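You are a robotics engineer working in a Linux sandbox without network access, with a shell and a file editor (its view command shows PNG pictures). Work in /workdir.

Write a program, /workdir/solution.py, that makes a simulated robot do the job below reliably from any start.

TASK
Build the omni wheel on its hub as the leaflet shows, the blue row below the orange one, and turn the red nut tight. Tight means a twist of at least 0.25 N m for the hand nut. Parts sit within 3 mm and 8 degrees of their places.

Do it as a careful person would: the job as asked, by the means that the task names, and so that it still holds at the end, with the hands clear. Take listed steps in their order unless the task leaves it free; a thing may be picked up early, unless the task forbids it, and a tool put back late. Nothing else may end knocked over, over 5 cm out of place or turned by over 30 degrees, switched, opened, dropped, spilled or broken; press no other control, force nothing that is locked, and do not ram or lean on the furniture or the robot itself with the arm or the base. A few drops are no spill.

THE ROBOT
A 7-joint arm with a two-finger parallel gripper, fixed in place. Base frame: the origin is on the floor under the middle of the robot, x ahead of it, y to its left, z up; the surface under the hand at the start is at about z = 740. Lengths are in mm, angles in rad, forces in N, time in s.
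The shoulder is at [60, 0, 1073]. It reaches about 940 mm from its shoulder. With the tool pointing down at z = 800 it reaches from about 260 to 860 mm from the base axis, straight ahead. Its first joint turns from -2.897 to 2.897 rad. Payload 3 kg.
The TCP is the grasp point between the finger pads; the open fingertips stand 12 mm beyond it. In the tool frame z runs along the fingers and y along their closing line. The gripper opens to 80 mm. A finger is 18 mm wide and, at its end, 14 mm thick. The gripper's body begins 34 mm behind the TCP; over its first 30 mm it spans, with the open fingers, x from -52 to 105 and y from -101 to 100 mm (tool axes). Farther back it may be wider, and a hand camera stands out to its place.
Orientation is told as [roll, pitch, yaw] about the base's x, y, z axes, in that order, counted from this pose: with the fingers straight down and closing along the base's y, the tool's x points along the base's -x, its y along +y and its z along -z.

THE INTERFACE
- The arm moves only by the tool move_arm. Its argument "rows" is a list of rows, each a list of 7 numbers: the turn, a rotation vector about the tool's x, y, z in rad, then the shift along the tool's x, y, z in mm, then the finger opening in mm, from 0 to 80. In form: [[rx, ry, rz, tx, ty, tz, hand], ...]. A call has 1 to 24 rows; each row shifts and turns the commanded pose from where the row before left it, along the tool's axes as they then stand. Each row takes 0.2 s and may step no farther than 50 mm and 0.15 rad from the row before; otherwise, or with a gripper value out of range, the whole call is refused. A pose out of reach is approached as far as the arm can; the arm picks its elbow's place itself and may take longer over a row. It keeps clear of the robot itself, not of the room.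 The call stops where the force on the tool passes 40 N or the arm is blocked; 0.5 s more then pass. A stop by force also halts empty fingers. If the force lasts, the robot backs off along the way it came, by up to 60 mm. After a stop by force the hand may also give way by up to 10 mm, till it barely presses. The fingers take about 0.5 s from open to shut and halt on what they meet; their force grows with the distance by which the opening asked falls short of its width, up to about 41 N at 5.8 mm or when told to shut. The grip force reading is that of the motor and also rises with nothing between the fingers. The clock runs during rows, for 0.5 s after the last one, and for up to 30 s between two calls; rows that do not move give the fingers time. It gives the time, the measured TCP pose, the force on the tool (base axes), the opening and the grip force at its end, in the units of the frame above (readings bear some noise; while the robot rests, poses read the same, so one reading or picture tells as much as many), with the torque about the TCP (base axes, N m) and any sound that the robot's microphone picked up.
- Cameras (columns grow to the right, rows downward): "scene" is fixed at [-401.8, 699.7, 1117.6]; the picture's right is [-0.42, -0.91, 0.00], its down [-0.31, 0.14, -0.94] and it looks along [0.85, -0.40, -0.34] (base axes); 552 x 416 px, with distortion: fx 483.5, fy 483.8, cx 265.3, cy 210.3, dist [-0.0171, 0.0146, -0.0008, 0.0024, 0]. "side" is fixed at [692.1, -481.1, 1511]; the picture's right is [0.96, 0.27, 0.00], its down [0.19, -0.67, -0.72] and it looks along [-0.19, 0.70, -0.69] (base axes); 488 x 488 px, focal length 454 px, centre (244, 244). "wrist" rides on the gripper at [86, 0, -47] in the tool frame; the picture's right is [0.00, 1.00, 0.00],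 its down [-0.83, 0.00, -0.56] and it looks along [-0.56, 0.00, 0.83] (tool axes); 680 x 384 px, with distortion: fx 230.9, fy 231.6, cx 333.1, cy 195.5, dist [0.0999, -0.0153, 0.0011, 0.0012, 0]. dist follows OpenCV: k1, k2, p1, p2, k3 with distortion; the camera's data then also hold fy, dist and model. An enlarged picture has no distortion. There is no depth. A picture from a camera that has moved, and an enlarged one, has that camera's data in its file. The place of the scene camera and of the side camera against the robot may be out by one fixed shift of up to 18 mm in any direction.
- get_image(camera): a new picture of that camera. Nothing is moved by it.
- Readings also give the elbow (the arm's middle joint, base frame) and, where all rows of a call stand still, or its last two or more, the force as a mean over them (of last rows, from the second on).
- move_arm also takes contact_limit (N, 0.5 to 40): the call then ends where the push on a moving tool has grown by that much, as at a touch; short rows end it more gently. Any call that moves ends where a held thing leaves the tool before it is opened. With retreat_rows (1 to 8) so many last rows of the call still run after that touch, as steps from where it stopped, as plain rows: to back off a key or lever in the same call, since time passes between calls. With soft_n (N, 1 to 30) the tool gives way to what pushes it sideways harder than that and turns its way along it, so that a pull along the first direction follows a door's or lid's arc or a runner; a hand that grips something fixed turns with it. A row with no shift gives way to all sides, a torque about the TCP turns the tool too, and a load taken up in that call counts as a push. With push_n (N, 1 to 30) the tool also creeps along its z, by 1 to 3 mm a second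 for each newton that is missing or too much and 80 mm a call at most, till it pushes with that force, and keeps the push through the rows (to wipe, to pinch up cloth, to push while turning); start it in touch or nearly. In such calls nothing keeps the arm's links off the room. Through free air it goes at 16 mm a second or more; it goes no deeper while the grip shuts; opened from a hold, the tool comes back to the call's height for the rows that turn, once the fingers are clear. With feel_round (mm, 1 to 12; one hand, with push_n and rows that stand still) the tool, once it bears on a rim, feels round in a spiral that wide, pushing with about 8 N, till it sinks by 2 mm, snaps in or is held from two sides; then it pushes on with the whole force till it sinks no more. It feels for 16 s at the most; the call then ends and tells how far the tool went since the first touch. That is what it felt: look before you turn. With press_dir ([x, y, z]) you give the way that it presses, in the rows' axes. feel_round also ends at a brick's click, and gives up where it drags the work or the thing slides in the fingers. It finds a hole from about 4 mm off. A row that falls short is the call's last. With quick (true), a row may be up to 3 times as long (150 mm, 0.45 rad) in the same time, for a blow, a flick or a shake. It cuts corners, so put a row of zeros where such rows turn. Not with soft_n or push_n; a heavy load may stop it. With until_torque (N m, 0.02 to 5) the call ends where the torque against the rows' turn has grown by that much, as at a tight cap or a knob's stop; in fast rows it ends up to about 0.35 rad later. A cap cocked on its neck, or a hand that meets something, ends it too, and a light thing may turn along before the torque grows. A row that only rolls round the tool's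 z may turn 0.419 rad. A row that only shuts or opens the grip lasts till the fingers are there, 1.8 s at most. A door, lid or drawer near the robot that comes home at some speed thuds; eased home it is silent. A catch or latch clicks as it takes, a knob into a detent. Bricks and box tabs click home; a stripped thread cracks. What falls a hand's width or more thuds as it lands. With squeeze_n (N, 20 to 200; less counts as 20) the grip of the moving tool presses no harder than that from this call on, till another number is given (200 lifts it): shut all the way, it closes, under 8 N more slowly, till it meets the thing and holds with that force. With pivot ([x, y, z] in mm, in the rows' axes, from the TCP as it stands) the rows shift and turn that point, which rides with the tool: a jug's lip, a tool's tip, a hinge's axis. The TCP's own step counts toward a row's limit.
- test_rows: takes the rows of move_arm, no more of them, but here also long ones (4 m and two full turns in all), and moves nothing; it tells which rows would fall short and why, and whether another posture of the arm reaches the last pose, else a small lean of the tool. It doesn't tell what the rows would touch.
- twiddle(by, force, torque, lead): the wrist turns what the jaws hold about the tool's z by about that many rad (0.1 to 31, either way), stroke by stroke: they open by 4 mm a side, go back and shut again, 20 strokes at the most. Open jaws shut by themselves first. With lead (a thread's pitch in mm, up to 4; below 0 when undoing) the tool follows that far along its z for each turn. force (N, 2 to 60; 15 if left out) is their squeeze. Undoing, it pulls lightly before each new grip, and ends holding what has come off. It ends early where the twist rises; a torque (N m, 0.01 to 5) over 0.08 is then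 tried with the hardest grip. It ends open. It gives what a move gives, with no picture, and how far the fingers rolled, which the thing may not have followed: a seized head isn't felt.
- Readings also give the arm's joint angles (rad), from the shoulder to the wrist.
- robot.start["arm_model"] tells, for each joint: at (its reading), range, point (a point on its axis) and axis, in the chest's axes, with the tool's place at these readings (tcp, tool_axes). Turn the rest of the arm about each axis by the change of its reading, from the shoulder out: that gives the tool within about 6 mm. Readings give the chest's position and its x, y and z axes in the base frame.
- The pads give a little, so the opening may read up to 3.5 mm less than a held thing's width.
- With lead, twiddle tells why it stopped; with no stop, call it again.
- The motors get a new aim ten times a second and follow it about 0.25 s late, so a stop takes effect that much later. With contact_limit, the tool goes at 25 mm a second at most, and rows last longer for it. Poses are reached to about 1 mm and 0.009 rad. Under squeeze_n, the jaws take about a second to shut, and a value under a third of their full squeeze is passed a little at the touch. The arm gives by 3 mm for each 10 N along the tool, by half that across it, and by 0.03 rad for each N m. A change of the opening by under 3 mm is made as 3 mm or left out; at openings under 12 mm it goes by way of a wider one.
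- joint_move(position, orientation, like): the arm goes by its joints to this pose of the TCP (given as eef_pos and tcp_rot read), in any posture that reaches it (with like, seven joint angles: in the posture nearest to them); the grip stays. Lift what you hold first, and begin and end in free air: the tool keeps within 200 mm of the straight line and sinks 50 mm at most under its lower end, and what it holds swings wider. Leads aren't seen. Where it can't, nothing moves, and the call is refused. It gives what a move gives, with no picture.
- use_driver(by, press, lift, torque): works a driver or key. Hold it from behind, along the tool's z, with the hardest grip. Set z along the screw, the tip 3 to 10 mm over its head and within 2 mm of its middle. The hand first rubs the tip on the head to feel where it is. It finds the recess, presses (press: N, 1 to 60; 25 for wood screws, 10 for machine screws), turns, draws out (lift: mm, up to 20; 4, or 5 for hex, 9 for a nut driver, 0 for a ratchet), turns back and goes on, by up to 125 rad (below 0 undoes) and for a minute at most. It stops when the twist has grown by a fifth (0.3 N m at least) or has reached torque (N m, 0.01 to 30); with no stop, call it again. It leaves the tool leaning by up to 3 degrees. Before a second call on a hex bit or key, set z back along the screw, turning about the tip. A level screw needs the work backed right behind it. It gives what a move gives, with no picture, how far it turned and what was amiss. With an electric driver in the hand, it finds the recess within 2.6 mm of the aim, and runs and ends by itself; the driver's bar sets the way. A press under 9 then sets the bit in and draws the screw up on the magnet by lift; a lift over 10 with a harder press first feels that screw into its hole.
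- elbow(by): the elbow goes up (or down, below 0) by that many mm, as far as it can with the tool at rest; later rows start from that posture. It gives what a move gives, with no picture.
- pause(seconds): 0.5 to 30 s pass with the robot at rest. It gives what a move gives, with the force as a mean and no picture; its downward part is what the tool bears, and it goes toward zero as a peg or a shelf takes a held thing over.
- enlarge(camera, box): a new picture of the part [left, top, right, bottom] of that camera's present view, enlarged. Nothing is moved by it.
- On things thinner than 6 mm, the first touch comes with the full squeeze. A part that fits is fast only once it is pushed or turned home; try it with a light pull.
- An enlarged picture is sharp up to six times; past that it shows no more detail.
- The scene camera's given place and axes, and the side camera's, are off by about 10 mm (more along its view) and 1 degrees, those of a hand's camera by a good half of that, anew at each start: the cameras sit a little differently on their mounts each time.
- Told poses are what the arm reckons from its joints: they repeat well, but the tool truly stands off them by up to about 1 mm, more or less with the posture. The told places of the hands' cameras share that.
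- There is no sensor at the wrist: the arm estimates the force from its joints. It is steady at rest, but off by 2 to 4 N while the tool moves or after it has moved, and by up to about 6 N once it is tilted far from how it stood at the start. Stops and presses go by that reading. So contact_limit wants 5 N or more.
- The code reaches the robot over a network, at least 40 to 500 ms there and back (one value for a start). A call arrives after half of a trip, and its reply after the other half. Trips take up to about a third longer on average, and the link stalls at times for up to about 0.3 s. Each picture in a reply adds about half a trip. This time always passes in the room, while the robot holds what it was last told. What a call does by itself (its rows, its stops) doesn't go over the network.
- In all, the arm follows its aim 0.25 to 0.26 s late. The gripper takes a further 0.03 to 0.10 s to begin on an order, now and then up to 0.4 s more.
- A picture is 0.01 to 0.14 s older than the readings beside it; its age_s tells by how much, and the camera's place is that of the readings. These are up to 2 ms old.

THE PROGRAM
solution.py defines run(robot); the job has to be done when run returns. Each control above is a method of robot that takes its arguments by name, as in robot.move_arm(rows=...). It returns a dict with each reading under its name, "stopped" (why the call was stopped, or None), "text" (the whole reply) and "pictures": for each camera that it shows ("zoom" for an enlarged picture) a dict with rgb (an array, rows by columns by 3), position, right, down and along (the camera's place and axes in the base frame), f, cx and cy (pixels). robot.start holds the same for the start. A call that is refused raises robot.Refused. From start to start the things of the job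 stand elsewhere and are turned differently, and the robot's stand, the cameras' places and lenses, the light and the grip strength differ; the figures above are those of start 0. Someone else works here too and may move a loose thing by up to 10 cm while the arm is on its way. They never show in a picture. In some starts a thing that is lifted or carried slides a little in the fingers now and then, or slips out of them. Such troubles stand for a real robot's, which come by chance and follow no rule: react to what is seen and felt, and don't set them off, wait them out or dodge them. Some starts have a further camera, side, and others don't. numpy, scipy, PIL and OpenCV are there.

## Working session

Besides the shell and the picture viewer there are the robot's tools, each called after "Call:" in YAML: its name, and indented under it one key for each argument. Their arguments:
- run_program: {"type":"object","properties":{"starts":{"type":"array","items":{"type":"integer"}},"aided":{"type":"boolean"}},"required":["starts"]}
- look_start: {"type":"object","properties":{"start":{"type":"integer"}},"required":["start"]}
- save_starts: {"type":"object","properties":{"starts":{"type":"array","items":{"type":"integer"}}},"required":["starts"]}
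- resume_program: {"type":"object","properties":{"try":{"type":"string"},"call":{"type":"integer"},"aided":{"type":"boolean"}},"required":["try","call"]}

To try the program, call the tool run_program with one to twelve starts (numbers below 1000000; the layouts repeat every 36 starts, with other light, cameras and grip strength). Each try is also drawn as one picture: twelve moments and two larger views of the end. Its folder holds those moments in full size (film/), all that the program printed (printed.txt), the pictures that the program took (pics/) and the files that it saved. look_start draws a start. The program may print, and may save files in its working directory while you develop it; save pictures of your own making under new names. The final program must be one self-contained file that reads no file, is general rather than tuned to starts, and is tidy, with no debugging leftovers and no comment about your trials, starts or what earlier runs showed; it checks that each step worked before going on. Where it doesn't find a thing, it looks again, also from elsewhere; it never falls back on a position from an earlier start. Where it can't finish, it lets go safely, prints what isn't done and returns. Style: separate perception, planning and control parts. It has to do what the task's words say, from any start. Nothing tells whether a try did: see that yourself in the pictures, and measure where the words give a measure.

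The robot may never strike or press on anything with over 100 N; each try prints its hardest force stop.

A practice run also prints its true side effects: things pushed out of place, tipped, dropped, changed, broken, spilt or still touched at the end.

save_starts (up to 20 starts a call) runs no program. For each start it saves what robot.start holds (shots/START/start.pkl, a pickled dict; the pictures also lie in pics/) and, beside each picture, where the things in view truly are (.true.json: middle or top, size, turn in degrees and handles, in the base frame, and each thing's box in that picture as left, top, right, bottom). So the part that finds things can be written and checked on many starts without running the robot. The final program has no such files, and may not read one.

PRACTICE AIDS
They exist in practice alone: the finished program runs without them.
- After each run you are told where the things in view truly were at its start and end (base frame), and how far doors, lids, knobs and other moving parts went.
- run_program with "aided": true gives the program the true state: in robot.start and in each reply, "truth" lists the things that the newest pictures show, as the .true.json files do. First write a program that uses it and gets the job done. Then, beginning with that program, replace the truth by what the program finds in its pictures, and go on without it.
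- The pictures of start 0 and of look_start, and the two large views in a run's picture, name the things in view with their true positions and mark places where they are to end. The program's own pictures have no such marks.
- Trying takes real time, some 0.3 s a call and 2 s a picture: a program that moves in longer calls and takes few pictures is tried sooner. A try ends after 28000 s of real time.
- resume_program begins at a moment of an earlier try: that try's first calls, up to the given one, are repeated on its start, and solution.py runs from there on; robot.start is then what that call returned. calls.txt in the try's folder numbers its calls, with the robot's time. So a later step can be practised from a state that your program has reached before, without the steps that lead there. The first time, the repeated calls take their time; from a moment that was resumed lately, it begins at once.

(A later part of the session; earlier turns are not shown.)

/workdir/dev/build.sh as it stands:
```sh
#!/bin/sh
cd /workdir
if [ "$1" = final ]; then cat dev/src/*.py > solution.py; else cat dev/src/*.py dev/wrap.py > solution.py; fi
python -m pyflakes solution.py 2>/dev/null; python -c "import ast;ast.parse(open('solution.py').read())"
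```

```bash
cd /workdir && sed -n 209,708p dev/src/5_job.py
```

```text
    # ---- Picking up and laying down ----

    def pick(self, thing):
        """Looks at the thing twice on the way in, grasps and lifts it; False if it is gone."""
        arm, scene, shape = self.arm, self.scene, thing.shape
        self.last_place[shape] = thing.pose.p
        self.setbacks.append(thing.pose.p)
        first = next(plan_grasps(scene, thing, arm.aim), None)
        overview = self.observe(thing.pose.p, like=first and thing.pose @ first.hand)
        if thing not in scene.loose or thing.shape is not shape:
            return False
        for _ in range(3):
            grasp = self.go_to_first(plan_grasps(scene, thing, arm.aim),
                                     lambda g: (thing.pose @ g.hand).along(z=-APPROACH),
                                     lambda g: g.opening)
            if not self.measure(thing, [overview, arm.zoom(surround(thing, 10))]):
                self.observe(thing.pose.p, 270.0)
                return False
            room = Room(scene, thing)
            lift = plan_lift(scene, room, thing)
            if lift and np.isfinite(grasp_cost(room, thing, grasp, lift)):
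                break
        else:
            raise Mishap("there is no room for the fingers")
        tool = thing.pose @ grasp.hand
        arm.settle(tool.along(z=-28))
        if arm.feel(tool) > 2.5:
            raise Mishap("the fingers met something")
        arm.fingers(0)
        if not grasp.fits(arm.gap):
            arm.fingers(grasp.opening)
            raise Mishap("the fingers didn't get hold of the part")
        scene.loose.remove(thing)
        self.grasp, self.held = grasp, Thing(shape, gripped(thing, grasp, arm.pose))
        arm.move(*(Pose(arm.aim.p + shift, arm.aim.R) for shift in lift), step=16.0)
        self.check_grip()
        self.setbacks.pop()
        return True

    def measure(self, thing, views):
        """Fits the thing to the views. If it isn't there, strikes it out and gives False."""
        scene = self.scene
        views = [facing(view, scene, thing.pose.p) for view in views]
        found = first_good((locate(thing, some, scene) for some in (views, views[-1:])), 0.45)
        if found.quality < 0.45 or np.linalg.norm(found.pose.p - thing.pose.p) > 12:
            scene.loose.remove(thing)
            return False
        thing.become(found)
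        return True

    def check_grip(self):
        if not self.grasp.fits(self.arm.gap):
            raise Mishap(f"the grip isn't right (gap {self.arm.gap:.1f} mm)")

    def look_at_held(self, also=()):
        """Measures where the thing sits in the fingers. Gives the view, which shows also too."""
        self.check_grip()
        points = self.arm.pose.apply(surround(self.held, 4))
        view = self.arm.zoom(np.vstack([points, *also]))
        found = locate_held(self.held, view)
        if found.quality < 0.35:
            raise Mishap("the part can't be made out in the fingers")
        self.held = replace(found, pose=in_hand(found.shape, found.pose))
        return view

    def carried(self):
        """The held thing in the base frame."""
        return Thing(self.held.shape, self.arm.pose @ self.held.pose)

    def release(self, spare):
        """Opens the fingers by a little, and draws them back along the tool."""
        arm, thing = self.arm, self.carried()
        arm.fingers(arm.gap + spare)
        self.held = self.grasp = None
        self.last_place[thing.shape] = thing.pose.p
        arm.move(arm.aim.along(z=-APPROACH), step=15.0)
        return thing

    def set_down(self):
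        """Lays the held thing on a free spot, and looks where it has come to lie."""
        arm, scene = self.arm, self.scene
        for _ in range(3):
            tool = self.go_to_first(plan_set_downs(scene, self.held, arm.aim, arm.gap + 12),
                                    lambda pose: pose.raised(35))
            self.check_grip()
            short = arm.feel(tool.raised(0.5), 10.0)
            self.check_grip()
            if short < 7:
                break
            scene.taken.append((tool @ self.held.pose).p)
            arm.move(tool.raised(50))
        thing = self.release(12.0)
        scene.loose.append(replace(thing, quality=0.9, view=None))
        self.observe(thing.pose.p)

    def back_off(self):
        """After a mishap: lets go of nothing, but gets the hand up into free air."""
        arm = self.arm
        if self.held:
            arm.fingers(0)
        if self.held and arm.gap < 8:
            self.last_place[self.held.shape] = standing(arm.pose, self.scene.table).p
            self.held = self.grasp = None
        rise = self.scene.table + 160 - arm.aim.p[2]
        if rise > 0:
            clear = arm.aim.raised(25) if self.held else arm.aim.along(z=-25)
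            arm.follow([clear, at_ease(clear.raised(max(0, rise - 25)))], 15.0)

    def recover(self):
        """Gets the hand clear and empty, and looks again where the mishap was."""
        place = standing(self.arm.pose, self.scene.table).p
        for _ in range(3):
            try:
                self.back_off()
                if self.held:
                    self.grasp = replace(self.grasp, width=self.arm.gap, final=False)
                    self.set_down()
                return self.observe(place, 270.0)
            except Mishap as mishap:
                print(f"Trying again: {mishap}.")
        if self.held:
            raise GiveUp("there is nowhere to lay the part down")

    def fetch(self, shape):
        """Gets a thing of this shape into a final grasp, by way of a free spot if need be."""
        for _ in range(6):
            if self.pick(plan_next(self.scene, self.find(shape), self.arm.aim)):
                if self.grasp.final:
                    return
                self.set_down()
        raise Mishap("the part can't be got into the right grip")

    def let_go(self):
        """Ends with the hand empty, if it can be emptied safely, and clear of everything."""
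        for step in [self.recover] * bool(self.held) + [self.back_off]:
            with contextlib.suppress(GiveUp, Mishap, self.arm.robot.Refused):
                step()


def gripped(thing, grasp, tool):
    """The thing in the tool's frame once the jaws have shut, which centres it between them."""
    planned, found = grasp.hand.inv(), tool.inv() @ thing.pose
    return in_hand(thing.shape, Pose([found.p[0], planned.p[1], found.p[2]], planned.R))


def in_hand(shape, pose):
    """The pose in the tool's frame; a roller, being round, has its top toward the hand."""
    return upright(pose, -UP) if shape is ROLLER else pose


class Assembly:
    """Puts the parts on the hub."""

    def __init__(self, bench):
        self.bench, self.arm, self.scene = bench, bench.arm, bench.scene
        self.plates = []    # those on the hub, from the lowest up
        self.row = {}       # the rollers in the top carrier, by slot
        self.unsure = False  # whether the row has to be looked at before work on it goes on

    def retry(self, step, *arguments, tries=8):
        for _ in range(tries):
            try:
                return step(*arguments)
            except (Mishap, *UNSOLVABLE) as mishap:
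                print(f"Trying again: {mishap}.")
                self.bench.recover()
        raise GiveUp("it went wrong too often")

    def take_stock(self):
        bench, scene = self.bench, self.scene
        for attempt in range(4, 0, -1):
            try:
                bench.survey()
                break
            except (Mishap, *UNSOLVABLE) as mishap:
                if attempt == 1:
                    raise
                print(f"Trying again: {mishap}.")
                bench.back_off()
        for plate in [thing for thing in scene.loose if thing.shape.radius > 50]:
            if plate.range > 300:
                bench.observe(plate.pose.p)

    def has_all_parts(self):
        return len(self.bench.lying(ROLLER)) >= 12 and all(
            self.bench.lying(shape) for shape in (NUT, *CARRIER.values(), *COVER.values()))

    def clear_hub(self):
        """Moves away what the wheel would be in the way of. The nearest rollers go first anyway."""
        scene, hub = self.scene, self.scene.hub.pose.p
        for _ in range(10):
            self.bench.search(self.has_all_parts, standing(scene.hub.pose, scene.table).p)
            near = sorted((thing for thing in scene.loose if thing.shape is not CARRIER["blue"]
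                           and flat_distance(thing.pose.p, hub) < 170 + thing.shape.radius),
                          key=lambda thing: flat_distance(thing.pose.p, hub))
            early = [thing for thing in near if thing.shape is ROLLER][:5]
            for covered in near:
                wheel = wheel_room(scene, 23.0 if covered in early else 45.0)
                if not is_handy(scene, covered, self.arm.aim, [wheel]) and any(
                        plan_grasps(scene, covered, self.arm.aim)):
                    break
            else:
                return
            if self.bench.pick(covered):
                self.bench.set_down()

    # ---- Plates ----

    def stack_top(self):
        """The pose of the hub at the height where the next part lies."""
        heights = [plate.shape.height for plate in self.plates]
        return self.scene.hub.pose.raised(sum(heights) + ROW_GAP * (len(heights) > 1))

    def place_for(self, shape):
        """A plate's pose on the hub. A cover must lie as its carrier does, to pass the rollers."""
        top = self.stack_top()
        yaw = top.yaw - shape.hole_phase
        if shape in COVER.values():
            yaw += wrap(self.plates[-1].pose.yaw - yaw, SECTOR)
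        return Pose.level(*top.p, yaw)

    def hover(self, place):
        """Brings the held part just over the hub's top. Gives the pose it is to take on the hub."""
        bench = self.bench
        bench.look_at_held()
        rise = self.scene.hub.pose.p[2] + SHAFT_LENGTH + 6 - place.p[2]
        place = bench.go_to_first(plan_threadings(self.scene, place, bench.held, self.arm.aim),
                                  lambda pose: (pose @ bench.held.pose.inv()).raised(rise + 14))
        bench.look_at_held()
        self.arm.settle((place @ bench.held.pose.inv()).raised(rise))
        return place

    def thread(self, shape, rim, depth=None):
        """Lets a plate or the nut down the hub, past the rim at this height over the flange.

        It goes down to depth below the rim, or as far as the hand can follow. Gives its place.
        """
        bench, arm, flange = self.bench, self.arm, self.scene.hub.pose.p[2]
        bench.fetch(shape)
        place = self.hover(self.place_for(shape))
        for _ in range(2):
            over = standing(place, flange + rim + 5) @ bench.held.pose.inv()
            goal = place if depth is None else standing(place, flange + rim - depth)
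            tool = lowest_over_hub(self.scene, goal @ bench.held.pose.inv())
            if arm.feel(over, 12.0) < 3:
                arm.settle(over, leeway=0.25)
                arm.feel(tool, 12.0)
            bench.check_grip()
            if arm.pose.p[2] > tool.p[2] + 3:
                arm.feel_round(2.5, 10.0)
                bench.check_grip()
            if arm.pose.p[2] < tool.p[2] + 3:
                bench.release(9.0)
                return place
            arm.move(standing(arm.aim, flange + SHAFT_LENGTH + 35), step=10.0)
            place = self.hover(place)
        raise Mishap("the part doesn't go down the hub")

    def sight_on_hub(self, shape, place):
        """The part as it sits on the hub, or None; and its views, from aslant and from above."""
        scene, top, views = self.scene, self.stack_top().p, []
        room = Thing(shape, place)
        frame = np.vstack([surround(room, 20), room.cloud() + 25 * UP])
        scene.mounted.append(room)
        try:
            for turn, pitch in ((1.2, 0.0), (0.3, 0.42)):
                self.bench.go_and_face(top, 200.0, leaning(top, bearing(top) + turn, pitch))
                views.append(self.arm.zoom(frame))
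        finally:
            scene.mounted.remove(room)
        rollers = solids_of(self.row.values()) if shape in CARRIER.values() else []
        found = locate_on_hub(shape, place, [view.without(rollers) for view in views], scene)
        return found if found.quality > 0.4 and found.pose.p[2] > place.p[2] - 4 else None, views

    def see_home(self, shape, place):
        """Like sight_on_hub, but presses a plate down that has stuck on the hexagon."""
        for force in (10.0, 25.0, None):
            plate, views = self.sight_on_hub(shape, place)
            if (plate is None or is_home(plate, place) or not force
                    or plate.pose.p[2] > self.scene.hub.pose.p[2] + HEX_LENGTH - 3):
                return plate, views
            self.press_home(Thing(shape, place), force)

    def mount_plate(self, shape):
        """Puts the plate on the hub, unless it has fallen onto it, and sees it home."""
        place = self.place_for(shape)
        plate = None if self.bench.lying(shape) else self.see_home(shape, place)[0]
        if plate is None:
            if self.unsure and shape in COVER.values():
                self.mend_row(shape)
            self.unsure = True
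            place = self.thread(shape, HEX_LENGTH)
            plate = self.see_home(shape, place)[0]
        if plate is None:
            raise Mishap("the plate isn't on the hub")
        if not is_home(plate, place):
            self.scene.loose.append(plate)
            raise Mishap("the plate is caught on the hub")
        plate.pose = Pose.level(*plate.pose.p, plate.pose.yaw)
        self.scene.mounted.append(plate)
        self.plates.append(plate)
        self.row = {}

    def press_home(self, plate, force):
        """Pushes on the plate's core with the fingertips, one on each side of the hub."""
        arm, top = self.arm, plate.pose.p + plate.shape.height * UP
        tool = lowest_over_hub(self.scene, leaning(top + 11 * UP, bearing(top) + np.pi / 4))
        self.bench.go_to_first([standing(tool, self.scene.hub.pose.p[2] + SHAFT_LENGTH + 25)],
                               opening_of=lambda _: 35.0)
        arm.feel(tool, force)
        arm.move(tool.raised(APPROACH))

    # ---- Rollers ----

    def bare_carrier(self, view, roller=None):
        """The view without what stands on the top carrier."""
        return view.without(self.scene.hub.solids()[:2] + solids_of([*self.row.values(), roller]))

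    def remeasure(self, view):
        """Follows the top carrier, which has some play on the hub."""
        carrier = self.plates[-1]
        found = fit_pose(carrier.shape, carrier.pose, [view], (1, 1, 0.5, 0.002, 0.002, 0.04))
        if found.quality < 0.45:
            raise Mishap("the carrier has moved")
        carrier.pose = found.pose

    def lower_roller(self, slot, shift):
        """Lowers the held roller, shifted along its axle, till its pins enter their slots.

        Gives False if its barrel has met a spoke instead, which tips the carrier.
        """
        bench, arm, carrier = self.bench, self.arm, self.plates[-1]
        seat = roller_seat(carrier, slot)
        turn = bench.go_to_first(plan_seatings(self.scene, seat, bench.held, arm.aim),
                                 lambda turn: (seat @ turn @ bench.held.pose.inv()).raised(25))
        frame = surround(Thing(ROLLER, seat), 22)
        view = bench.look_at_held([frame])
        self.remeasure(self.bare_carrier(view, bench.carried()))
        seat = roller_seat(carrier, slot)
        # A pin on a slot's outer edge tips the slot toward itself, so err to that side.
        tool = (seat.along(y=-0.3) @ turn @ bench.held.pose.inv()).along(x=shift)
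        arm.settle(tool.raised(14), leeway=0.5)
        arm.settle(tool.raised(6.5), leeway=0.6)
        bench.check_grip()
        if is_pushed_down(carrier, seat.p, self.bare_carrier(arm.zoom(frame), bench.carried())):
            arm.move(arm.aim.raised(20), step=7.0)
            return False
        arm.feel(tool.raised(3.0), 15.0)
        bench.check_grip()
        return True

    def mount_roller(self, slot):
        bench, scene = self.bench, self.scene
        bench.fetch(ROLLER)
        bench.look_at_held()
        if not any(self.lower_roller(slot, shift) for shift in (0.2, 1.3, -0.9, 0.2)):
            raise Mishap("the roller doesn't go into its slots")
        roller = bench.release(8.0)
        view = self.bare_carrier(self.arm.zoom(surround(roller, 22)), roller)
        self.remeasure(view)
        if not holds_pins(self.plates[-1], slot, view):
            raise Mishap("the roller isn't in its slots")
        roller.pose = roller_seat(self.plates[-1], slot)
        self.row[slot] = roller
        scene.mounted.append(roller)

    def check_row(self):
        """Sees the carrier home, and which of its seats hold a roller. Gives the views."""
        scene, carrier = self.scene, self.plates[-1]
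        place = standing(carrier.pose, self.stack_top().p[2] - carrier.shape.height)
        found, views = self.see_home(carrier.shape, place)
        if found is None or not is_home(found, place):
            raise Mishap("the carrier doesn't lie in its place")
        carrier.pose = Pose.level(*found.pose.p, found.pose.yaw)
        del scene.mounted[scene.mounted.index(carrier) + 1:]
        self.row = {slot: Thing(ROLLER, roller_seat(carrier, slot)) for slot in range(6)
                    if is_seated(carrier, slot, views[-1])}
        scene.mounted += self.row.values()
        return views

    def inspect_row(self):
        """Takes off the wheel any roller that isn't known to be seated."""
        for _ in range(4):
            views = self.check_row()[::-1]
            free = [roller_seat(self.plates[-1], slot) for slot in range(6) if slot not in self.row]
            strays = spot_strays(views, self.scene, self.stack_top().p[2], free)
            for thing in self.bench.lying(ROLLER):
                if any(np.linalg.norm(thing.pose.p - other.pose.p) < 20
                       for other in [*strays, *self.row.values()]):
                    self.scene.loose.remove(thing)
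            self.scene.loose += strays
            on_top = [thing for thing in strays if thing.pose.p[2] > self.scene.hub.pose.p[2] - 8]
            if not on_top:
                return
            if self.bench.pick(max(on_top, key=lambda thing: thing.pose.p[2])):
                self.bench.set_down()
        raise Mishap("a roller lies amiss on the wheel")

    def fill_row(self):
        if self.unsure:
            self.inspect_row()
        self.unsure = True
        for slot in range(6):
            if slot not in self.row:
                self.mount_roller(slot)
        self.inspect_row()
        if len(self.row) < 6:
            raise Mishap("a roller has left its slots")

    def mount_row(self):
        self.unsure = False
        self.retry(self.fill_row, tries=12)
        self.unsure = False

    def mend_row(self, shape):
        """After a mishap with the cover: gets it off the wheel, and sees to the rollers again."""
        cover = self.bench.find(shape)[0]
        if flat_distance(cover.pose.p, self.scene.hub.pose.p) < 2 * PLATE_RADIUS:
            if not self.bench.pick(cover):
                raise Mishap("the cover isn't where it was seen")
            self.bench.set_down()
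        self.fill_row()

    # ---- The nut ----

    def straddle_nut(self, nut):
        """Puts the open fingers round the nut, each between two of its lobes. Gives that pose."""
        top = self.stack_top().p + (NUT.height + 0.5) * UP
        yaw = bearing(top) + np.pi / 4
        tool = leaning(top, yaw + wrap(nut.pose.yaw + NUT.period / 2 - yaw, NUT.period))
        self.bench.go_to_first([tool.raised(APPROACH)], opening_of=lambda _: 62.0)
        if self.arm.feel(tool) > 2.5:
            raise Mishap("the fingers met something")
        self.arm.settle(tool, leeway=0.4)
        return tool

    def run_down(self, nut):
        """Spins the nut till it bears on the wheel."""
        arm, tool = self.arm, self.straddle_nut(nut)
        for _ in range(3):
            if arm.spin(4.2 * np.pi, 0.3):
                break
            arm.settle(leaning(tool.p, arm.aim.yaw + np.pi), leeway=0.5)
        arm.move(arm.aim.raised(APPROACH), step=15.0)

    def tighten(self, nut):
        """Turns the nut with the full grip to twice the least twist. Gives whether it did."""
        arm = self.arm
        self.straddle_nut(nut)
        arm.fingers(0)
        idle = arm.torque
        tight = any(arm.twist(0.23, 2 * TIGHT) or arm.torque - idle > 1.8 * TIGHT for _ in range(4))
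        arm.fingers(62.0)
        arm.move(arm.aim.raised(APPROACH), step=15.0)
        return tight

    def see_nut(self):
        nut = self.sight_on_hub(NUT, self.stack_top())[0]
        if nut is None:
            raise Mishap("the nut isn't on the hub")
        return nut

    def mount_nut(self):
        if self.bench.lying(NUT) or self.sight_on_hub(NUT, self.stack_top())[0] is None:
            self.thread(NUT, SHAFT_LENGTH, depth=12.5)
        self.run_down(self.see_nut())
        nut = self.see_nut()
        if nut.pose.p[2] > self.stack_top().p[2] + 2.0:
            raise Mishap("the nut isn't down on the wheel")
        if not self.tighten(nut):
            raise Mishap("the nut doesn't get tight")

    def steps(self):
        def plate(shape):
            return lambda: self.retry(self.mount_plate, shape)

        return [("finding the parts", self.take_stock),
                ("making room round the hub", lambda: self.retry(self.clear_hub)),
                ("the blue carrier", plate(CARRIER["blue"])),
                ("the blue row's rollers", self.mount_row),
                ("the blue cover", plate(COVER["blue"])),
                ("the orange carrier", plate(CARRIER["orange"])),
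                ("the orange row's rollers", self.mount_row),
                ("the orange cover", plate(COVER["orange"])),
                ("the red nut", lambda: self.retry(self.mount_nut))]


def run(robot):
    bench = Bench(Arm(robot))
    steps = Assembly(bench).steps()
    for done, (name, step) in enumerate(steps):
        try:
            step()
        except (GiveUp, Mishap, robot.Refused, *UNSOLVABLE) as reason:
            print(f"Stopped at {name}: {reason}.")
            print("Not done: " + ", ".join(name for name, _ in steps[done:]) + ".")
            break
    else:
        print("The wheel is built and its nut is tight.")
    bench.let_go()
```

```bash
cd /workdir && sh dev/build.sh final && md5sum solution.py && tail -3 solution.py
```

```text
295de1a25982605924d4877d05b8af2b  solution.py
    else:
        print("The wheel is built and its nut is tight.")
    bench.let_go()
```

Call:
run_program:
  starts: [345,346,347,348,349,350,351,352,353,354,355,356]

```text
start 345: the program ran to its end; ended at 748 s after 529 calls; force stops 0; side effects: none; picture: runs/039_start345/film.png
truly, at the start (base frame, mm): slotted carrier middle [238.0, 426.0, 747.0], turned 62.0 degrees; wheel roller middle [393.0, 262.0, 751.0], turned 90.0 degrees; wheel roller middle [475.0, 111.0, 751.0], turned -103.0 degrees; wheel roller middle [699.0, 126.0, 751.0], turned 65.0 degrees; wheel roller middle [451.0, 201.0, 751.0], turned 132.0 degrees; wheel roller middle [664.0, 421.0, 751.0], turned -120.0 degrees; wheel roller middle [555.0, 420.0, 751.0], turned -127.0 degrees; plain cover middle [87.0, 718.0, 744.0], turned 143.0 degrees; slotted carrier middle [372.0, 603.0, 747.0], turned -152.0 degrees; wheel roller middle [568.0, 55.0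, 751.0], turned -10.0 degrees; wheel roller middle [692.0, 360.0, 751.0], turned 95.0 degrees; wheel roller middle [821.0, 164.0, 751.0], turned -90.0 degrees; wheel roller middle [315.0, 300.0, 751.0], turned 152.0 degrees; wheel roller middle [431.0, 336.0, 751.0], turned -75.0 degrees; wheel roller middle [765.0, 288.0, 751.0], turned 6.0 degrees; plain cover middle [308.0, 797.0, 744.0], turned -136.0 degrees
truly, at the end (base frame, mm): slotted carrier middle [435.0, 449.0, 781.0], turned 15.0 degrees; wheel roller middle [389.0, 495.0, 785.0], turned 45.0 degrees; wheel roller middle [479.0, 496.0, 808.0], turned -44.0 degrees; wheel roller middle [372.0, 464.0, 808.0], turned 77.0 degrees; wheel roller middle [418.0, 386.0, 785.0], turned 165.0 degrees; wheel roller middle [372.0, 432.0, 785.0], turned -75.0 degrees; wheel roller middle [497.0, 466.0, 785.0], turned -75.0 degrees; plain cover middle [435.0, 449.0, 792.0], turned 134.0 degrees; slotted carrier middle [435.0, 449.0, 804.0], turned -163.0 degrees; wheel roller middle [391.0, 401.0, 808.0], turned 137.0 degrees; wheel roller middle [498.0, 434.0, 808.0], turned 77.0 degrees; wheel roller middle [454.0, 387.0, 808.0], turned 17.0 degrees; wheel roller middle [452.0, 511.0, 785.0], turned 165.0 degrees; wheel roller middle [480.0, 403.0, 785.0], turned -135.0 degrees; wheel roller middle [417.0, 511.0, 808.0], turned 17.0 degrees; plain cover middle [435.0, 449.0, 815.0], turned -163.0 degrees
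The wheel is built and its nut is tight.

start 346: the program ran to its end; ended at 871 s after 657 calls; force stops 0; side effects: none; picture: runs/039_start346/film.png
truly, at the start (base frame, mm): slotted carrier middle [193.0, 463.0, 747.0], turned -60.0 degrees; wheel roller middle [406.0, 113.0, 751.0], turned -67.0 degrees; wheel roller middle [513.0, 476.0, 751.0], turned 49.0 degrees; wheel roller middle [426.0, 297.0, 751.0], turned 17.0 degrees; wheel roller middle [535.0, 14.0, 751.0], turned -18.0 degrees; wheel roller middle [331.0, 224.0, 751.0], turned 120.0 degrees; wheel roller middle [674.0, 356.0, 751.0], turned 37.0 degrees; plain cover middle [-4.0, 654.0, 744.0], turned 7.0 degrees; slotted carrier middle [334.0, 599.0, 747.0], turned -37.0 degrees; wheel roller middle [342.0, 310.0, 751.0], turned -156.0 degrees; wheel roller middle [485.0, 81.0, 751.0], turned -164.0 degrees; wheel roller middle [781.0, 163.0, 751.0], turned 177.0 degrees; wheel roller middle [494.0, 383.0, 751.0], turned 67.0 degrees; wheel roller middle [294.0, 350.0, 751.0], turned 15.0 degrees; wheel roller middle [732.0, 199.0, 751.0], turned -152.0 degrees; plain cover middle [201.0, 742.0, 744.0], turned 44.0 degrees
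truly, at the end (base frame, mm): slotted carrier middle [399.0, 414.0, 781.0], turned -107.0 degrees; wheel roller middle [380.0, 351.0, 785.0], turned -16.0 degrees; wheel roller middle [418.0, 476.0, 785.0], turned -17.0 degrees; wheel roller middle [446.0, 459.0, 808.0], turned 134.0 degrees; wheel roller middle [353.0, 369.0, 808.0], turned 134.0 degrees; wheel roller middle [354.0, 461.0, 785.0], turned -137.0 degrees; wheel roller middle [336.0, 399.0, 785.0], turned 103.0 degrees; plain cover middle [399.0, 414.0, 792.0], turned -46.0 degrees; slotted carrier middle [399.0, 414.0, 804.0], turned -46.0 degrees; wheel roller middle [444.0, 366.0, 785.0], turned -137.0 degrees; wheel roller middle [384.0, 477.0, 808.0], turned -166.0 degrees; wheel roller middle [415.0, 350.0, 808.0], turned -166.0 degrees; wheel roller middle [337.0, 432.0, 808.0], turned 74.0 degrees; wheel roller middle [463.0, 429.0, 785.0], turned 103.0 degrees; wheel roller middle [461.0, 396.0, 808.0], turned 74.0 degrees; plain cover middle [399.0, 414.0, 815.0], turned 14.0 degrees
Trying again: a move was cut short (stopped in row 10: the held thing left the tool; the commanded pose is now the measured one).
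The wheel is built and its nut is tight.

start 347: the program ran to its end; ended at 811 s after 545 calls; force stops 0; side effects: none; picture: runs/039_start347/film.png
truly, at the start (base frame, mm): slotted carrier middle [154.0, 392.0, 747.0], turned -160.0 degrees; wheel roller middle [304.0, 277.0, 751.0], turned 178.0 degrees; wheel roller middle [511.0, -15.0, 751.0], turned -125.0 degrees; wheel roller middle [382.0, 94.0, 751.0], turned -132.0 degrees; wheel roller middle [438.0, 52.0, 751.0], turned -146.0 degrees; wheel roller middle [464.0, 271.0, 751.0], turned 71.0 degrees; wheel roller middle [768.0, 212.0, 751.0], turned 27.0 degrees; plain cover middle [-19.0, 581.0, 744.0], turned -49.0 degrees; slotted carrier middle [302.0, 517.0, 747.0], turned -43.0 degrees; wheel roller middle [752.0, 270.0, 751.0], turned 24.0 degrees; wheel roller middle [482.0, 385.0, 751.0], turned -30.0 degrees; wheel roller middle [362.0, 235.0, 751.0], turned 122.0 degrees; wheel roller middle [475.0, 7.0, 751.0], turned 43.0 degrees; wheel roller middle [745.0, 32.0, 751.0], turned 55.0 degrees; wheel roller middle [529.0, 337.0, 751.0], turned -149.0 degrees; plain cover middle [142.0, 708.0, 744.0], turned -104.0 degrees
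truly, at the end (base frame, mm): slotted carrier middle [399.0, 343.0, 781.0], turned -166.0 degrees; wheel roller middle [417.0, 406.0, 785.0], turned -16.0 degrees; wheel roller middle [352.0, 297.0, 808.0], turned -47.0 degrees; wheel roller middle [336.0, 327.0, 785.0], turned -76.0 degrees; wheel roller middle [444.0, 296.0, 785.0], turned -137.0 degrees; wheel roller middle [447.0, 387.0, 808.0], turned 133.0 degrees; wheel roller middle [414.0, 280.0, 808.0], turned 13.0 degrees; plain cover middle [400.0, 343.0, 792.0], turned -107.0 degrees; slotted carrier middle [399.0, 343.0, 804.0], turned -47.0 degrees; wheel roller middle [337.0, 361.0, 808.0], turned 73.0 degrees; wheel roller middle [381.0, 281.0, 785.0], turned -16.0 degrees; wheel roller middle [462.0, 358.0, 785.0], turned 103.0 degrees; wheel roller middle [384.0, 406.0, 808.0], turned 14.0 degrees; wheel roller middle [461.0, 324.0, 808.0], turned 73.0 degrees; wheel roller middle [354.0, 389.0, 785.0], turned -136.0 degrees; plain cover middle [399.0, 343.0, 815.0], turned -167.0 degrees
The wheel is built and its nut is tight.

start 348: the program ran to its end; ended at 835 s after 558 calls; force stops 0; side effects: none; picture: runs/039_start348/film.png
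truly, at the start (base frame, mm): slotted carrier middle [142.0, 450.0, 747.0], turned -48.0 degrees; wheel roller middle [321.0, 240.0, 751.0], turned 54.0 degrees; wheel roller middle [730.0, 125.0, 751.0], turned -46.0 degrees; wheel roller middle [445.0, 348.0, 752.0], turned 131.0 degrees; wheel roller middle [560.0, 16.0, 751.0], turned -3.0 degrees; wheel roller middle [357.0, 116.0, 751.0], turned 104.0 degrees; wheel roller middle [389.0, 262.0, 751.0], turned -15.0 degrees; plain cover middle [-51.0, 586.0, 744.0], turned 79.0 degrees; slotted carrier middle [268.0, 593.0, 747.0], turned 149.0 degrees; wheel roller middle [233.0, 352.0, 751.0], turned -175.0 degrees; wheel roller middle [703.0, 290.0, 751.0], turned -34.0 degrees; wheel roller middle [719.0, 56.0, 751.0], turned 17.0 degrees; wheel roller middle [672.0, 90.0, 751.0], turned 41.0 degrees; wheel roller middle [432.0, 439.0, 751.0], turned 119.0 degrees; wheel roller middle [573.0, 354.0, 751.0], turned 4.0 degrees; plain cover middle [100.0, 746.0, 744.0], turned -26.0 degrees
truly, at the end (base frame, mm): slotted carrier middle [364.0, 378.0, 781.0], turned -106.0 degrees; wheel roller middle [381.0, 441.0, 785.0], turned -16.0 degrees; wheel roller middle [318.0, 333.0, 808.0], turned 134.0 degrees; wheel roller middle [426.0, 361.0, 808.0], turned 74.0 degrees; wheel roller middle [349.0, 441.0, 808.0], turned 14.0 degrees; wheel roller middle [346.0, 316.0, 785.0], turned 164.0 degrees; wheel roller middle [409.0, 331.0, 785.0], turned 44.0 degrees; plain cover middle [364.0, 378.0, 792.0], turned 14.0 degrees; slotted carrier middle [364.0, 378.0, 804.0], turned 134.0 degrees; wheel roller middle [427.0, 394.0, 785.0], turned -76.0 degrees; wheel roller middle [410.0, 423.0, 808.0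], turned 133.0 degrees; wheel roller middle [378.0, 315.0, 808.0], turned 14.0 degrees; wheel roller middle [302.0, 396.0, 808.0], turned 74.0 degrees; wheel roller middle [301.0, 362.0, 785.0], turned 104.0 degrees; wheel roller middle [319.0, 425.0, 785.0], turned 44.0 degrees; plain cover middle [364.0, 378.0, 815.0], turned -46.0 degrees
The wheel is built and its nut is tight.

start 349: the program ran to its end; ended at 944 s after 608 calls; force stops 0; side effects: none; picture: runs/039_start349/film.png
truly, at the start (base frame, mm): slotted carrier middle [528.0, 138.0, 747.0], turned 158.0 degrees; wheel roller middle [488.0, -392.0, 751.0], turned -52.0 degrees; wheel roller middle [763.0, -488.0, 751.0], turned -31.0 degrees; wheel roller middle [574.0, -311.0, 755.0], turned 8.0 degrees; wheel roller middle [494.0, -169.0, 751.0], turned -151.0 degrees; wheel roller middle [705.0, -163.0, 751.0], turned 20.0 degrees; wheel roller middle [533.0, -229.0, 751.0], turned 18.0 degrees; plain cover middle [544.0, 399.0, 744.0], turned 51.0 degrees; slotted carrier middle [733.0, 146.0, 747.0], turned -86.0 degrees; wheel roller middle [822.0, -169.0, 751.0], turned -94.0 degrees; wheel roller middle [508.0, -32.0, 751.0], turned -11.0 degrees; wheel roller middle [799.0, -24.0, 751.0], turned 72.0 degrees; wheel roller middle [580.0, -24.0, 751.0], turned 179.0 degrees; wheel roller middle [795.0, -299.0, 751.0], turned -45.0 degrees; wheel roller middle [681.0, -97.0, 759.0], turned 176.0 degrees; plain cover middle [816.0, 346.0, 744.0], turned -79.0 degrees
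truly, at the end (base frame, mm): slotted carrier middle [675.0, -40.0, 781.0], turned 148.0 degrees; wheel roller middle [610.0, -39.0, 808.0], turned -91.0 degrees; wheel roller middle [707.0, -96.0, 808.0], turned -152.0 degrees; wheel roller middle [641.0, -96.0, 808.0], turned -31.0 degrees; wheel roller middle [674.0, -105.0, 785.0], turned 179.0 degrees; wheel roller middle [676.0, 25.0, 785.0], turned -2.0 degrees; wheel roller middle [740.0, -42.0, 808.0], turned 88.0 degrees; plain cover middle [675.0, -40.0, 792.0], turned 28.0 degrees; slotted carrier middle [675.0, -40.0, 804.0], turned -92.0 degrees; wheel roller middle [618.0, -70.0, 785.0], turned -61.0 degrees; wheel roller middle [619.0, -6.0, 785.0], turned 58.0 degrees; wheel roller middle [730.0, -73.0, 785.0], turned 58.0 degrees; wheel roller middle [732.0, -9.0, 785.0], turned 119.0 degrees; wheel roller middle [710.0, 15.0, 808.0], turned -31.0 degrees; wheel roller middle [643.0, 17.0, 808.0], turned -151.0 degrees; plain cover middle [675.0, -40.0, 815.0], turned -91.0 degrees
The wheel is built and its nut is tight.

start 350: the program ran to its end; ended at 711 s after 606 calls; force stops 0; side effects: omni roller8 on the floor; picture: runs/039_start350/film.png
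truly, at the start (base frame, mm): slotted carrier middle [202.0, 359.0, 747.0], turned -39.0 degrees; wheel roller middle [376.0, 234.0, 751.0], turned -12.0 degrees; wheel roller middle [516.0, 451.0, 751.0], turned 34.0 degrees; wheel roller middle [484.0, 385.0, 751.0], turned -118.0 degrees; wheel roller middle [337.0, 139.0, 751.0], turned 1.0 degrees; wheel roller middle [290.0, 228.0, 751.0], turned 14.0 degrees; wheel roller middle [402.0, 40.0, 751.0], turned -2.0 degrees; plain cover middle [45.0, 567.0, 744.0], turned 103.0 degrees; slotted carrier middle [382.0, 485.0, 747.0], turned -126.0 degrees; wheel roller middle [607.0, -83.0, 751.0], turned -170.0 degrees; wheel roller middle [697.0, 76.0, 751.0], turned 172.0 degrees; wheel roller middle [502.0, -25.0, 751.0], turned 86.0 degrees; wheel roller middle [549.0, 183.0, 755.0], turned 37.0 degrees; wheel roller middle [411.0, 179.0, 751.0], turned -145.0 degrees; wheel roller middle [736.0, 35.0, 751.0], turned 37.0 degrees; plain cover middle [278.0, 731.0, 744.0], turned -10.0 degrees
truly, at the end (base frame, mm): slotted carrier middle [435.0, 308.0, 781.0], turned -46.0 degrees; wheel roller middle [417.0, 370.0, 808.0], turned 15.0 degrees; wheel roller middle [389.0, 354.0, 785.0], turned 44.0 degrees; wheel roller middle [481.0, 261.0, 785.0], turned -136.0 degrees; wheel roller middle [372.0, 292.0, 785.0], turned 104.0 degrees; wheel roller middle [453.0, 370.0, 785.0], turned -16.0 degrees; wheel roller middle [417.0, 245.0, 785.0], turned -16.0 degrees; plain cover middle [435.0, 307.0, 792.0], turned 74.0 degrees; slotted carrier middle [435.0, 308.0, 804.0], turned -165.0 degrees; wheel roller middle [389.0, 261.0, 808.0], turned -45.0 degrees; wheel roller middle [481.0, 354.0, 808.0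], turned 135.0 degrees; wheel roller middle [208.0, 388.0, 11.0], turned 29.0 degrees; wheel roller middle [498.0, 291.0, 808.0], turned 75.0 degrees; wheel roller middle [499.0, 323.0, 785.0], turned -76.0 degrees; wheel roller middle [372.0, 323.0, 808.0], turned 75.0 degrees; plain cover middle [278.0, 731.0, 744.0], turned -10.0 degrees
Trying again: a move was cut short (stopped in row 7: the held thing left the tool; the commanded pose is now the measured one).
Stopped at the orange row's rollers: the part can't be found.
Not done: the orange row's rollers, the orange cover, the red nut.

start 351: the program ran to its end; ended at 999 s after 716 calls; force stops 0; side effects: none; picture: runs/039_start351/film.png
truly, at the start (base frame, mm): slotted carrier middle [288.0, 484.0, 747.0], turned -136.0 degrees; wheel roller middle [361.0, 276.0, 751.0], turned -179.0 degrees; wheel roller middle [499.0, 125.0, 751.0], turned 131.0 degrees; wheel roller middle [453.0, 302.0, 751.0], turned -82.0 degrees; wheel roller middle [467.0, 455.0, 751.0], turned 119.0 degrees; wheel roller middle [793.0, -23.0, 751.0], turned -107.0 degrees; wheel roller middle [491.0, 224.0, 751.0], turned -51.0 degrees; plain cover middle [120.0, 627.0, 744.0], turned -82.0 degrees; slotted carrier middle [423.0, 600.0, 747.0], turned -47.0 degrees; wheel roller middle [767.0, 329.0, 751.0], turned -57.0 degrees; wheel roller middle [615.0, 23.0, 751.0], turned -26.0 degrees; wheel roller middle [665.0, -34.0, 751.0], turned 24.0 degrees; wheel roller middle [917.0, 157.0, 751.0], turned -176.0 degrees; wheel roller middle [632.0, 405.0, 751.0], turned -132.0 degrees; wheel roller middle [827.0, 104.0, 751.0], turned -3.0 degrees; plain cover middle [370.0, 788.0, 744.0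], turned -132.0 degrees
truly, at the end (base frame, mm): slotted carrier middle [506.0, 378.0, 781.0], turned -167.0 degrees; wheel roller middle [443.0, 362.0, 785.0], turned 103.0 degrees; wheel roller middle [488.0, 316.0, 785.0], turned 164.0 degrees; wheel roller middle [524.0, 440.0, 785.0], turned 164.0 degrees; wheel roller middle [460.0, 333.0, 808.0], turned -46.0 degrees; wheel roller middle [443.0, 396.0, 808.0], turned -106.0 degrees; wheel roller middle [461.0, 426.0, 785.0], turned 44.0 degrees; plain cover middle [505.0, 378.0, 792.0], turned -107.0 degrees; slotted carrier middle [506.0, 379.0, 804.0], turned -46.0 degrees; wheel roller middle [521.0, 315.0, 808.0], turned 14.0 degrees; wheel roller middle [550.0, 331.0, 785.0], turned 43.0 degrees; wheel roller middle [490.0, 441.0, 808.0], turned 14.0 degrees; wheel roller middle [568.0, 360.0, 808.0], turned -106.0 degrees; wheel roller middle [568.0, 393.0, 785.0], turned -77.0 degrees; wheel roller middle [552.0, 424.0, 808.0], turned -46.0 degrees; plain cover middle [506.0, 379.0, 815.0], turned -166.0 degrees
Trying again: a move was cut short (stopped in row 9: the held thing left the tool; the commanded pose is now the measured one).
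Trying again: a move was cut short (stopped in row 5: the held thing left the tool; the commanded pose is now the measured one).
Trying again: there is no clear way.
Trying again: there is no clear way.
The wheel is built and its nut is tight.

start 352: the program ran to its end; ended at 984 s after 615 calls; force stops 0; side effects: none; picture: runs/039_start352/film.png
truly, at the start (base frame, mm): slotted carrier middle [152.0, 422.0, 747.0], turned -44.0 degrees; wheel roller middle [653.0, 46.0, 751.0], turned -75.0 degrees; wheel roller middle [343.0, 207.0, 751.0], turned 118.0 degrees; wheel roller middle [479.0, -9.0, 751.0], turned 39.0 degrees; wheel roller middle [503.0, 380.0, 751.0], turned 70.0 degrees; wheel roller middle [251.0, 245.0, 751.0], turned -92.0 degrees; wheel roller middle [421.0, 463.0, 751.0], turned -45.0 degrees; plain cover middle [-39.0, 580.0, 744.0], turned 112.0 degrees; slotted carrier middle [262.0, 646.0, 747.0], turned 48.0 degrees; wheel roller middle [271.0, 369.0, 751.0], turned -70.0 degrees; wheel roller middle [303.0, 421.0, 754.0], turned 140.0 degrees; wheel roller middle [405.0, 335.0, 759.0], turned -150.0 degrees; wheel roller middle [300.0, 290.0, 751.0], turned 145.0 degrees; wheel roller middle [731.0, 244.0, 751.0], turned 132.0 degrees; wheel roller middle [291.0, 155.0, 751.0], turned 58.0 degrees; plain cover middle [112.0, 793.0, 744.0], turned -12.0 degrees
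truly, at the end (base frame, mm): slotted carrier middle [364.0, 378.0, 781.0], turned -46.0 degrees; wheel roller middle [377.0, 315.0, 808.0], turned 13.0 degrees; wheel roller middle [319.0, 425.0, 785.0], turned -135.0 degrees; wheel roller middle [317.0, 335.0, 808.0], turned 133.0 degrees; wheel roller middle [427.0, 395.0, 785.0], turned 104.0 degrees; wheel roller middle [301.0, 361.0, 785.0], turned -76.0 degrees; wheel roller middle [408.0, 331.0, 785.0], turned -136.0 degrees; plain cover middle [364.0, 378.0, 792.0], turned 74.0 degrees; slotted carrier middle [364.0, 378.0, 804.0], turned 13.0 degrees; wheel roller middle [346.0, 316.0, 785.0], turned -16.0 degrees; wheel roller middle [382.0, 440.0, 785.0], turned 164.0 degrees; wheel roller middle [351.0, 441.0, 808.0], turned -167.0 degrees; wheel roller middle [412.0, 423.0, 808.0], turned 133.0 degrees; wheel roller middle [302.0, 398.0, 808.0], turned -108.0 degrees; wheel roller middle [426.0, 359.0, 808.0], turned 72.0 degrees; plain cover middle [364.0, 378.0, 815.0], turned -47.0 degrees
The wheel is built and its nut is tight.

start 353: the program ran to its end; ended at 860 s after 674 calls; force stops 0; side effects: none; picture: runs/039_start353/film.png
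truly, at the start (base frame, mm): slotted carrier middle [405.0, 255.0, 747.0], turned 39.0 degrees; wheel roller middle [725.0, -51.0, 751.0], turned -151.0 degrees; wheel roller middle [684.0, 381.0, 751.0], turned -67.0 degrees; wheel roller middle [682.0, 16.0, 751.0], turned -135.0 degrees; wheel roller middle [879.0, 232.0, 751.0], turned 117.0 degrees; wheel roller middle [880.0, 32.0, 751.0], turned -60.0 degrees; wheel roller middle [589.0, 435.0, 751.0], turned -95.0 degrees; plain cover middle [207.0, 583.0, 744.0], turned -45.0 degrees; slotted carrier middle [446.0, 509.0, 747.0], turned -26.0 degrees; wheel roller middle [689.0, 221.0, 755.0], turned 50.0 degrees; wheel roller middle [853.0, 158.0, 751.0], turned 108.0 degrees; wheel roller middle [608.0, -7.0, 751.0], turned -60.0 degrees; wheel roller middle [502.0, 121.0, 751.0], turned 141.0 degrees; wheel roller middle [610.0, 348.0, 751.0], turned 52.0 degrees; wheel roller middle [783.0, 282.0, 751.0], turned 161.0 degrees; plain cover middle [385.0, 761.0, 744.0], turned 161.0 degrees
truly, at the end (base frame, mm): slotted carrier middle [506.0, 378.0, 781.0], turned 12.0 degrees; wheel roller middle [553.0, 423.0, 808.0], turned -48.0 degrees; wheel roller middle [442.0, 364.0, 785.0], turned -78.0 degrees; wheel roller middle [549.0, 330.0, 785.0], turned -138.0 degrees; wheel roller middle [520.0, 315.0, 808.0], turned -168.0 degrees; wheel roller middle [492.0, 441.0, 808.0], turned 13.0 degrees; wheel roller middle [569.0, 392.0, 785.0], turned -78.0 degrees; plain cover middle [506.0, 378.0, 792.0], turned -108.0 degrees; slotted carrier middle [506.0, 378.0, 804.0], turned -47.0 degrees; wheel roller middle [443.0, 397.0, 808.0], turned 73.0 degrees; wheel roller middle [567.0, 359.0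, 808.0], turned 73.0 degrees; wheel roller middle [486.0, 316.0, 785.0], turned -18.0 degrees; wheel roller middle [461.0, 426.0, 785.0], turned -138.0 degrees; wheel roller middle [525.0, 440.0, 785.0], turned -18.0 degrees; wheel roller middle [458.0, 334.0, 808.0], turned 133.0 degrees; plain cover middle [506.0, 378.0, 815.0], turned 133.0 degrees
The wheel is built and its nut is tight.

start 354: the program ran to its end; ended at 852 s after 570 calls; force stops 0; side effects: none; picture: runs/039_start354/film.png
truly, at the start (base frame, mm): slotted carrier middle [327.0, 164.0, 747.0], turned -50.0 degrees; wheel roller middle [343.0, -409.0, 751.0], turned -44.0 degrees; wheel roller middle [376.0, -500.0, 751.0], turned -116.0 degrees; wheel roller middle [429.0, -404.0, 751.0], turned 77.0 degrees; wheel roller middle [501.0, 64.0, 759.0], turned 178.0 degrees; wheel roller middle [388.0, -68.0, 751.0], turned 52.0 degrees; wheel roller middle [295.0, -215.0, 751.0], turned 134.0 degrees; plain cover middle [349.0, 394.0, 744.0], turned -102.0 degrees; slotted carrier middle [558.0, 187.0, 747.0], turned -77.0 degrees; wheel roller middle [617.0, 37.0, 751.0], turned 179.0 degrees; wheel roller middle [304.0, -6.0, 751.0], turned -110.0 degrees; wheel roller middle [303.0, -316.0, 751.0], turned 120.0 degrees; wheel roller middle [586.0, -181.0, 751.0], turned 94.0 degrees; wheel roller middle [573.0, -401.0, 751.0], turned 37.0 degrees; wheel roller middle [564.0, -61.0, 751.0], turned -173.0 degrees; plain cover middle [531.0, 400.0, 744.0], turned -81.0 degrees
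truly, at the end (base frame, mm): slotted carrier middle [475.0, 10.0, 781.0], turned -91.0 degrees; wheel roller middle [441.0, -44.0, 808.0], turned 148.0 degrees; wheel roller middle [506.0, -46.0, 808.0], turned -152.0 degrees; wheel roller middle [444.0, 67.0, 808.0], turned 28.0 degrees; wheel roller middle [418.0, -22.0, 785.0], turned 119.0 degrees; wheel roller middle [531.0, 42.0, 785.0], turned 119.0 degrees; wheel roller middle [474.0, -55.0, 785.0], turned 179.0 degrees; plain cover middle [475.0, 10.0, 792.0], turned -151.0 degrees; slotted carrier middle [475.0, 10.0, 804.0], turned -92.0 degrees; wheel roller middle [477.0, 75.0, 785.0], turned 179.0 degrees; wheel roller middle [540.0, 9.0, 808.0], turned -91.0 degrees; wheel roller middle [509.0, 66.0, 808.0], turned 149.0 degrees; wheel roller middle [420.0, 44.0, 785.0], turned -121.0 degrees; wheel roller middle [411.0, 13.0, 808.0], turned 89.0 degrees; wheel roller middle [531.0, -23.0, 785.0], turned -121.0 degrees; plain cover middle [475.0, 10.0, 815.0], turned -151.0 degrees
The wheel is built and its nut is tight.

start 355: the program ran to its end; ended at 753 s after 561 calls; force stops 0; side effects: none; picture: runs/039_start355/film.png
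truly, at the start (base frame, mm): slotted carrier middle [182.0, 458.0, 747.0], turned -46.0 degrees; wheel roller middle [428.0, 286.0, 751.0], turned 108.0 degrees; wheel roller middle [337.0, 210.0, 751.0], turned 170.0 degrees; wheel roller middle [483.0, 472.0, 751.0], turned -81.0 degrees; wheel roller middle [261.0, 281.0, 751.0], turned -130.0 degrees; wheel roller middle [404.0, 148.0, 751.0], turned 102.0 degrees; wheel roller middle [588.0, 50.0, 751.0], turned -154.0 degrees; plain cover middle [16.0, 576.0, 744.0], turned -175.0 degrees; slotted carrier middle [348.0, 577.0, 747.0], turned 70.0 degrees; wheel roller middle [302.0, 356.0, 751.0], turned -169.0 degrees; wheel roller middle [594.0, -32.0, 751.0], turned -90.0 degrees; wheel roller middle [339.0, 305.0, 751.0], turned 44.0 degrees; wheel roller middle [479.0, 192.0, 755.0], turned -103.0 degrees; wheel roller middle [738.0, 126.0, 751.0], turned -82.0 degrees; wheel roller middle [649.0, 401.0, 751.0], turned 115.0 degrees; plain cover middle [153.0, 757.0, 744.0], turned 180.0 degrees
truly, at the end (base frame, mm): slotted carrier middle [400.0, 414.0, 781.0], turned -46.0 degrees; wheel roller middle [355.0, 461.0, 785.0], turned -136.0 degrees; wheel roller middle [382.0, 351.0, 785.0], turned 164.0 degrees; wheel roller middle [384.0, 476.0, 808.0], turned 15.0 degrees; wheel roller middle [337.0, 398.0, 785.0], turned 104.0 degrees; wheel roller middle [446.0, 459.0, 808.0], turned 135.0 degrees; wheel roller middle [337.0, 429.0, 808.0], turned -105.0 degrees; plain cover middle [400.0, 414.0, 792.0], turned 134.0 degrees; slotted carrier middle [400.0, 414.0, 804.0], turned 75.0 degrees; wheel roller middle [463.0, 429.0, 785.0], turned -77.0 degrees; wheel roller middle [417.0,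 351.0, 808.0], turned 15.0 degrees; wheel roller middle [419.0, 475.0, 785.0], turned 164.0 degrees; wheel roller middle [462.0, 396.0, 808.0], turned -105.0 degrees; wheel roller middle [355.0, 367.0, 808.0], turned -45.0 degrees; wheel roller middle [444.0, 367.0, 785.0], turned 44.0 degrees; plain cover middle [400.0, 414.0, 815.0], turned 135.0 degrees
The wheel is built and its nut is tight.

start 356: the program ran to its end; ended at 897 s after 550 calls; force stops 0; side effects: none; picture: runs/039_start356/film.png
truly, at the start (base frame, mm): slotted carrier middle [291.0, 365.0, 747.0], turned -50.0 degrees; wheel roller middle [443.0, 98.0, 751.0], turned -36.0 degrees; wheel roller middle [849.0, 205.0, 751.0], turned 113.0 degrees; wheel roller middle [860.0, 56.0, 751.0], turned 61.0 degrees; wheel roller middle [566.0, 350.0, 751.0], turned 112.0 degrees; wheel roller middle [689.0, -66.0, 751.0], turned -104.0 degrees; wheel roller middle [556.0, 209.0, 751.0], turned -101.0 degrees; plain cover middle [152.0, 520.0, 744.0], turned -108.0 degrees; slotted carrier middle [462.0, 456.0, 747.0], turned -58.0 degrees; wheel roller middle [648.0, 351.0, 751.0], turned 50.0 degrees; wheel roller middle [471.0, 158.0, 751.0], turned 62.0 degrees; wheel roller middle [504.0, 9.0, 751.0], turned -48.0 degrees; wheel roller middle [388.0, 258.0, 751.0], turned -54.0 degrees; wheel roller middle [865.0, -46.0, 751.0], turned 65.0 degrees; wheel roller middle [743.0, 264.0, 751.0], turned 43.0 degrees; plain cover middle [403.0, 749.0, 744.0], turned 63.0 degrees
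truly, at the end (base frame, mm): slotted carrier middle [506.0, 308.0, 781.0], turned -106.0 degrees; wheel roller middle [443.0, 293.0, 785.0], turned 104.0 degrees; wheel roller middle [443.0, 326.0, 808.0], turned 74.0 degrees; wheel roller middle [521.0, 245.0, 808.0], turned -166.0 degrees; wheel roller middle [490.0, 371.0, 808.0], turned -166.0 degrees; wheel roller middle [458.0, 264.0, 808.0], turned -46.0 degrees; wheel roller middle [551.0, 261.0, 785.0], turned -136.0 degrees; plain cover middle [506.0, 308.0, 792.0], turned -166.0 degrees; slotted carrier middle [505.0, 308.0, 804.0], turned -46.0 degrees; wheel roller middle [525.0, 371.0, 785.0], turned -16.0 degrees; wheel roller middle [461.0, 355.0, 785.0], turned 44.0 degrees; wheel roller middle [552.0, 353.0, 808.0], turned -47.0 degrees; wheel roller middle [569.0, 324.0, 785.0], turned -76.0 degrees; wheel roller middle [567.0, 289.0, 808.0], turned 74.0 degrees; wheel roller middle [487.0, 246.0, 785.0], turned 164.0 degrees; plain cover middle [505.0, 308.0, 815.0], turned 14.0 degrees
The wheel is built and its nut is tight.
```

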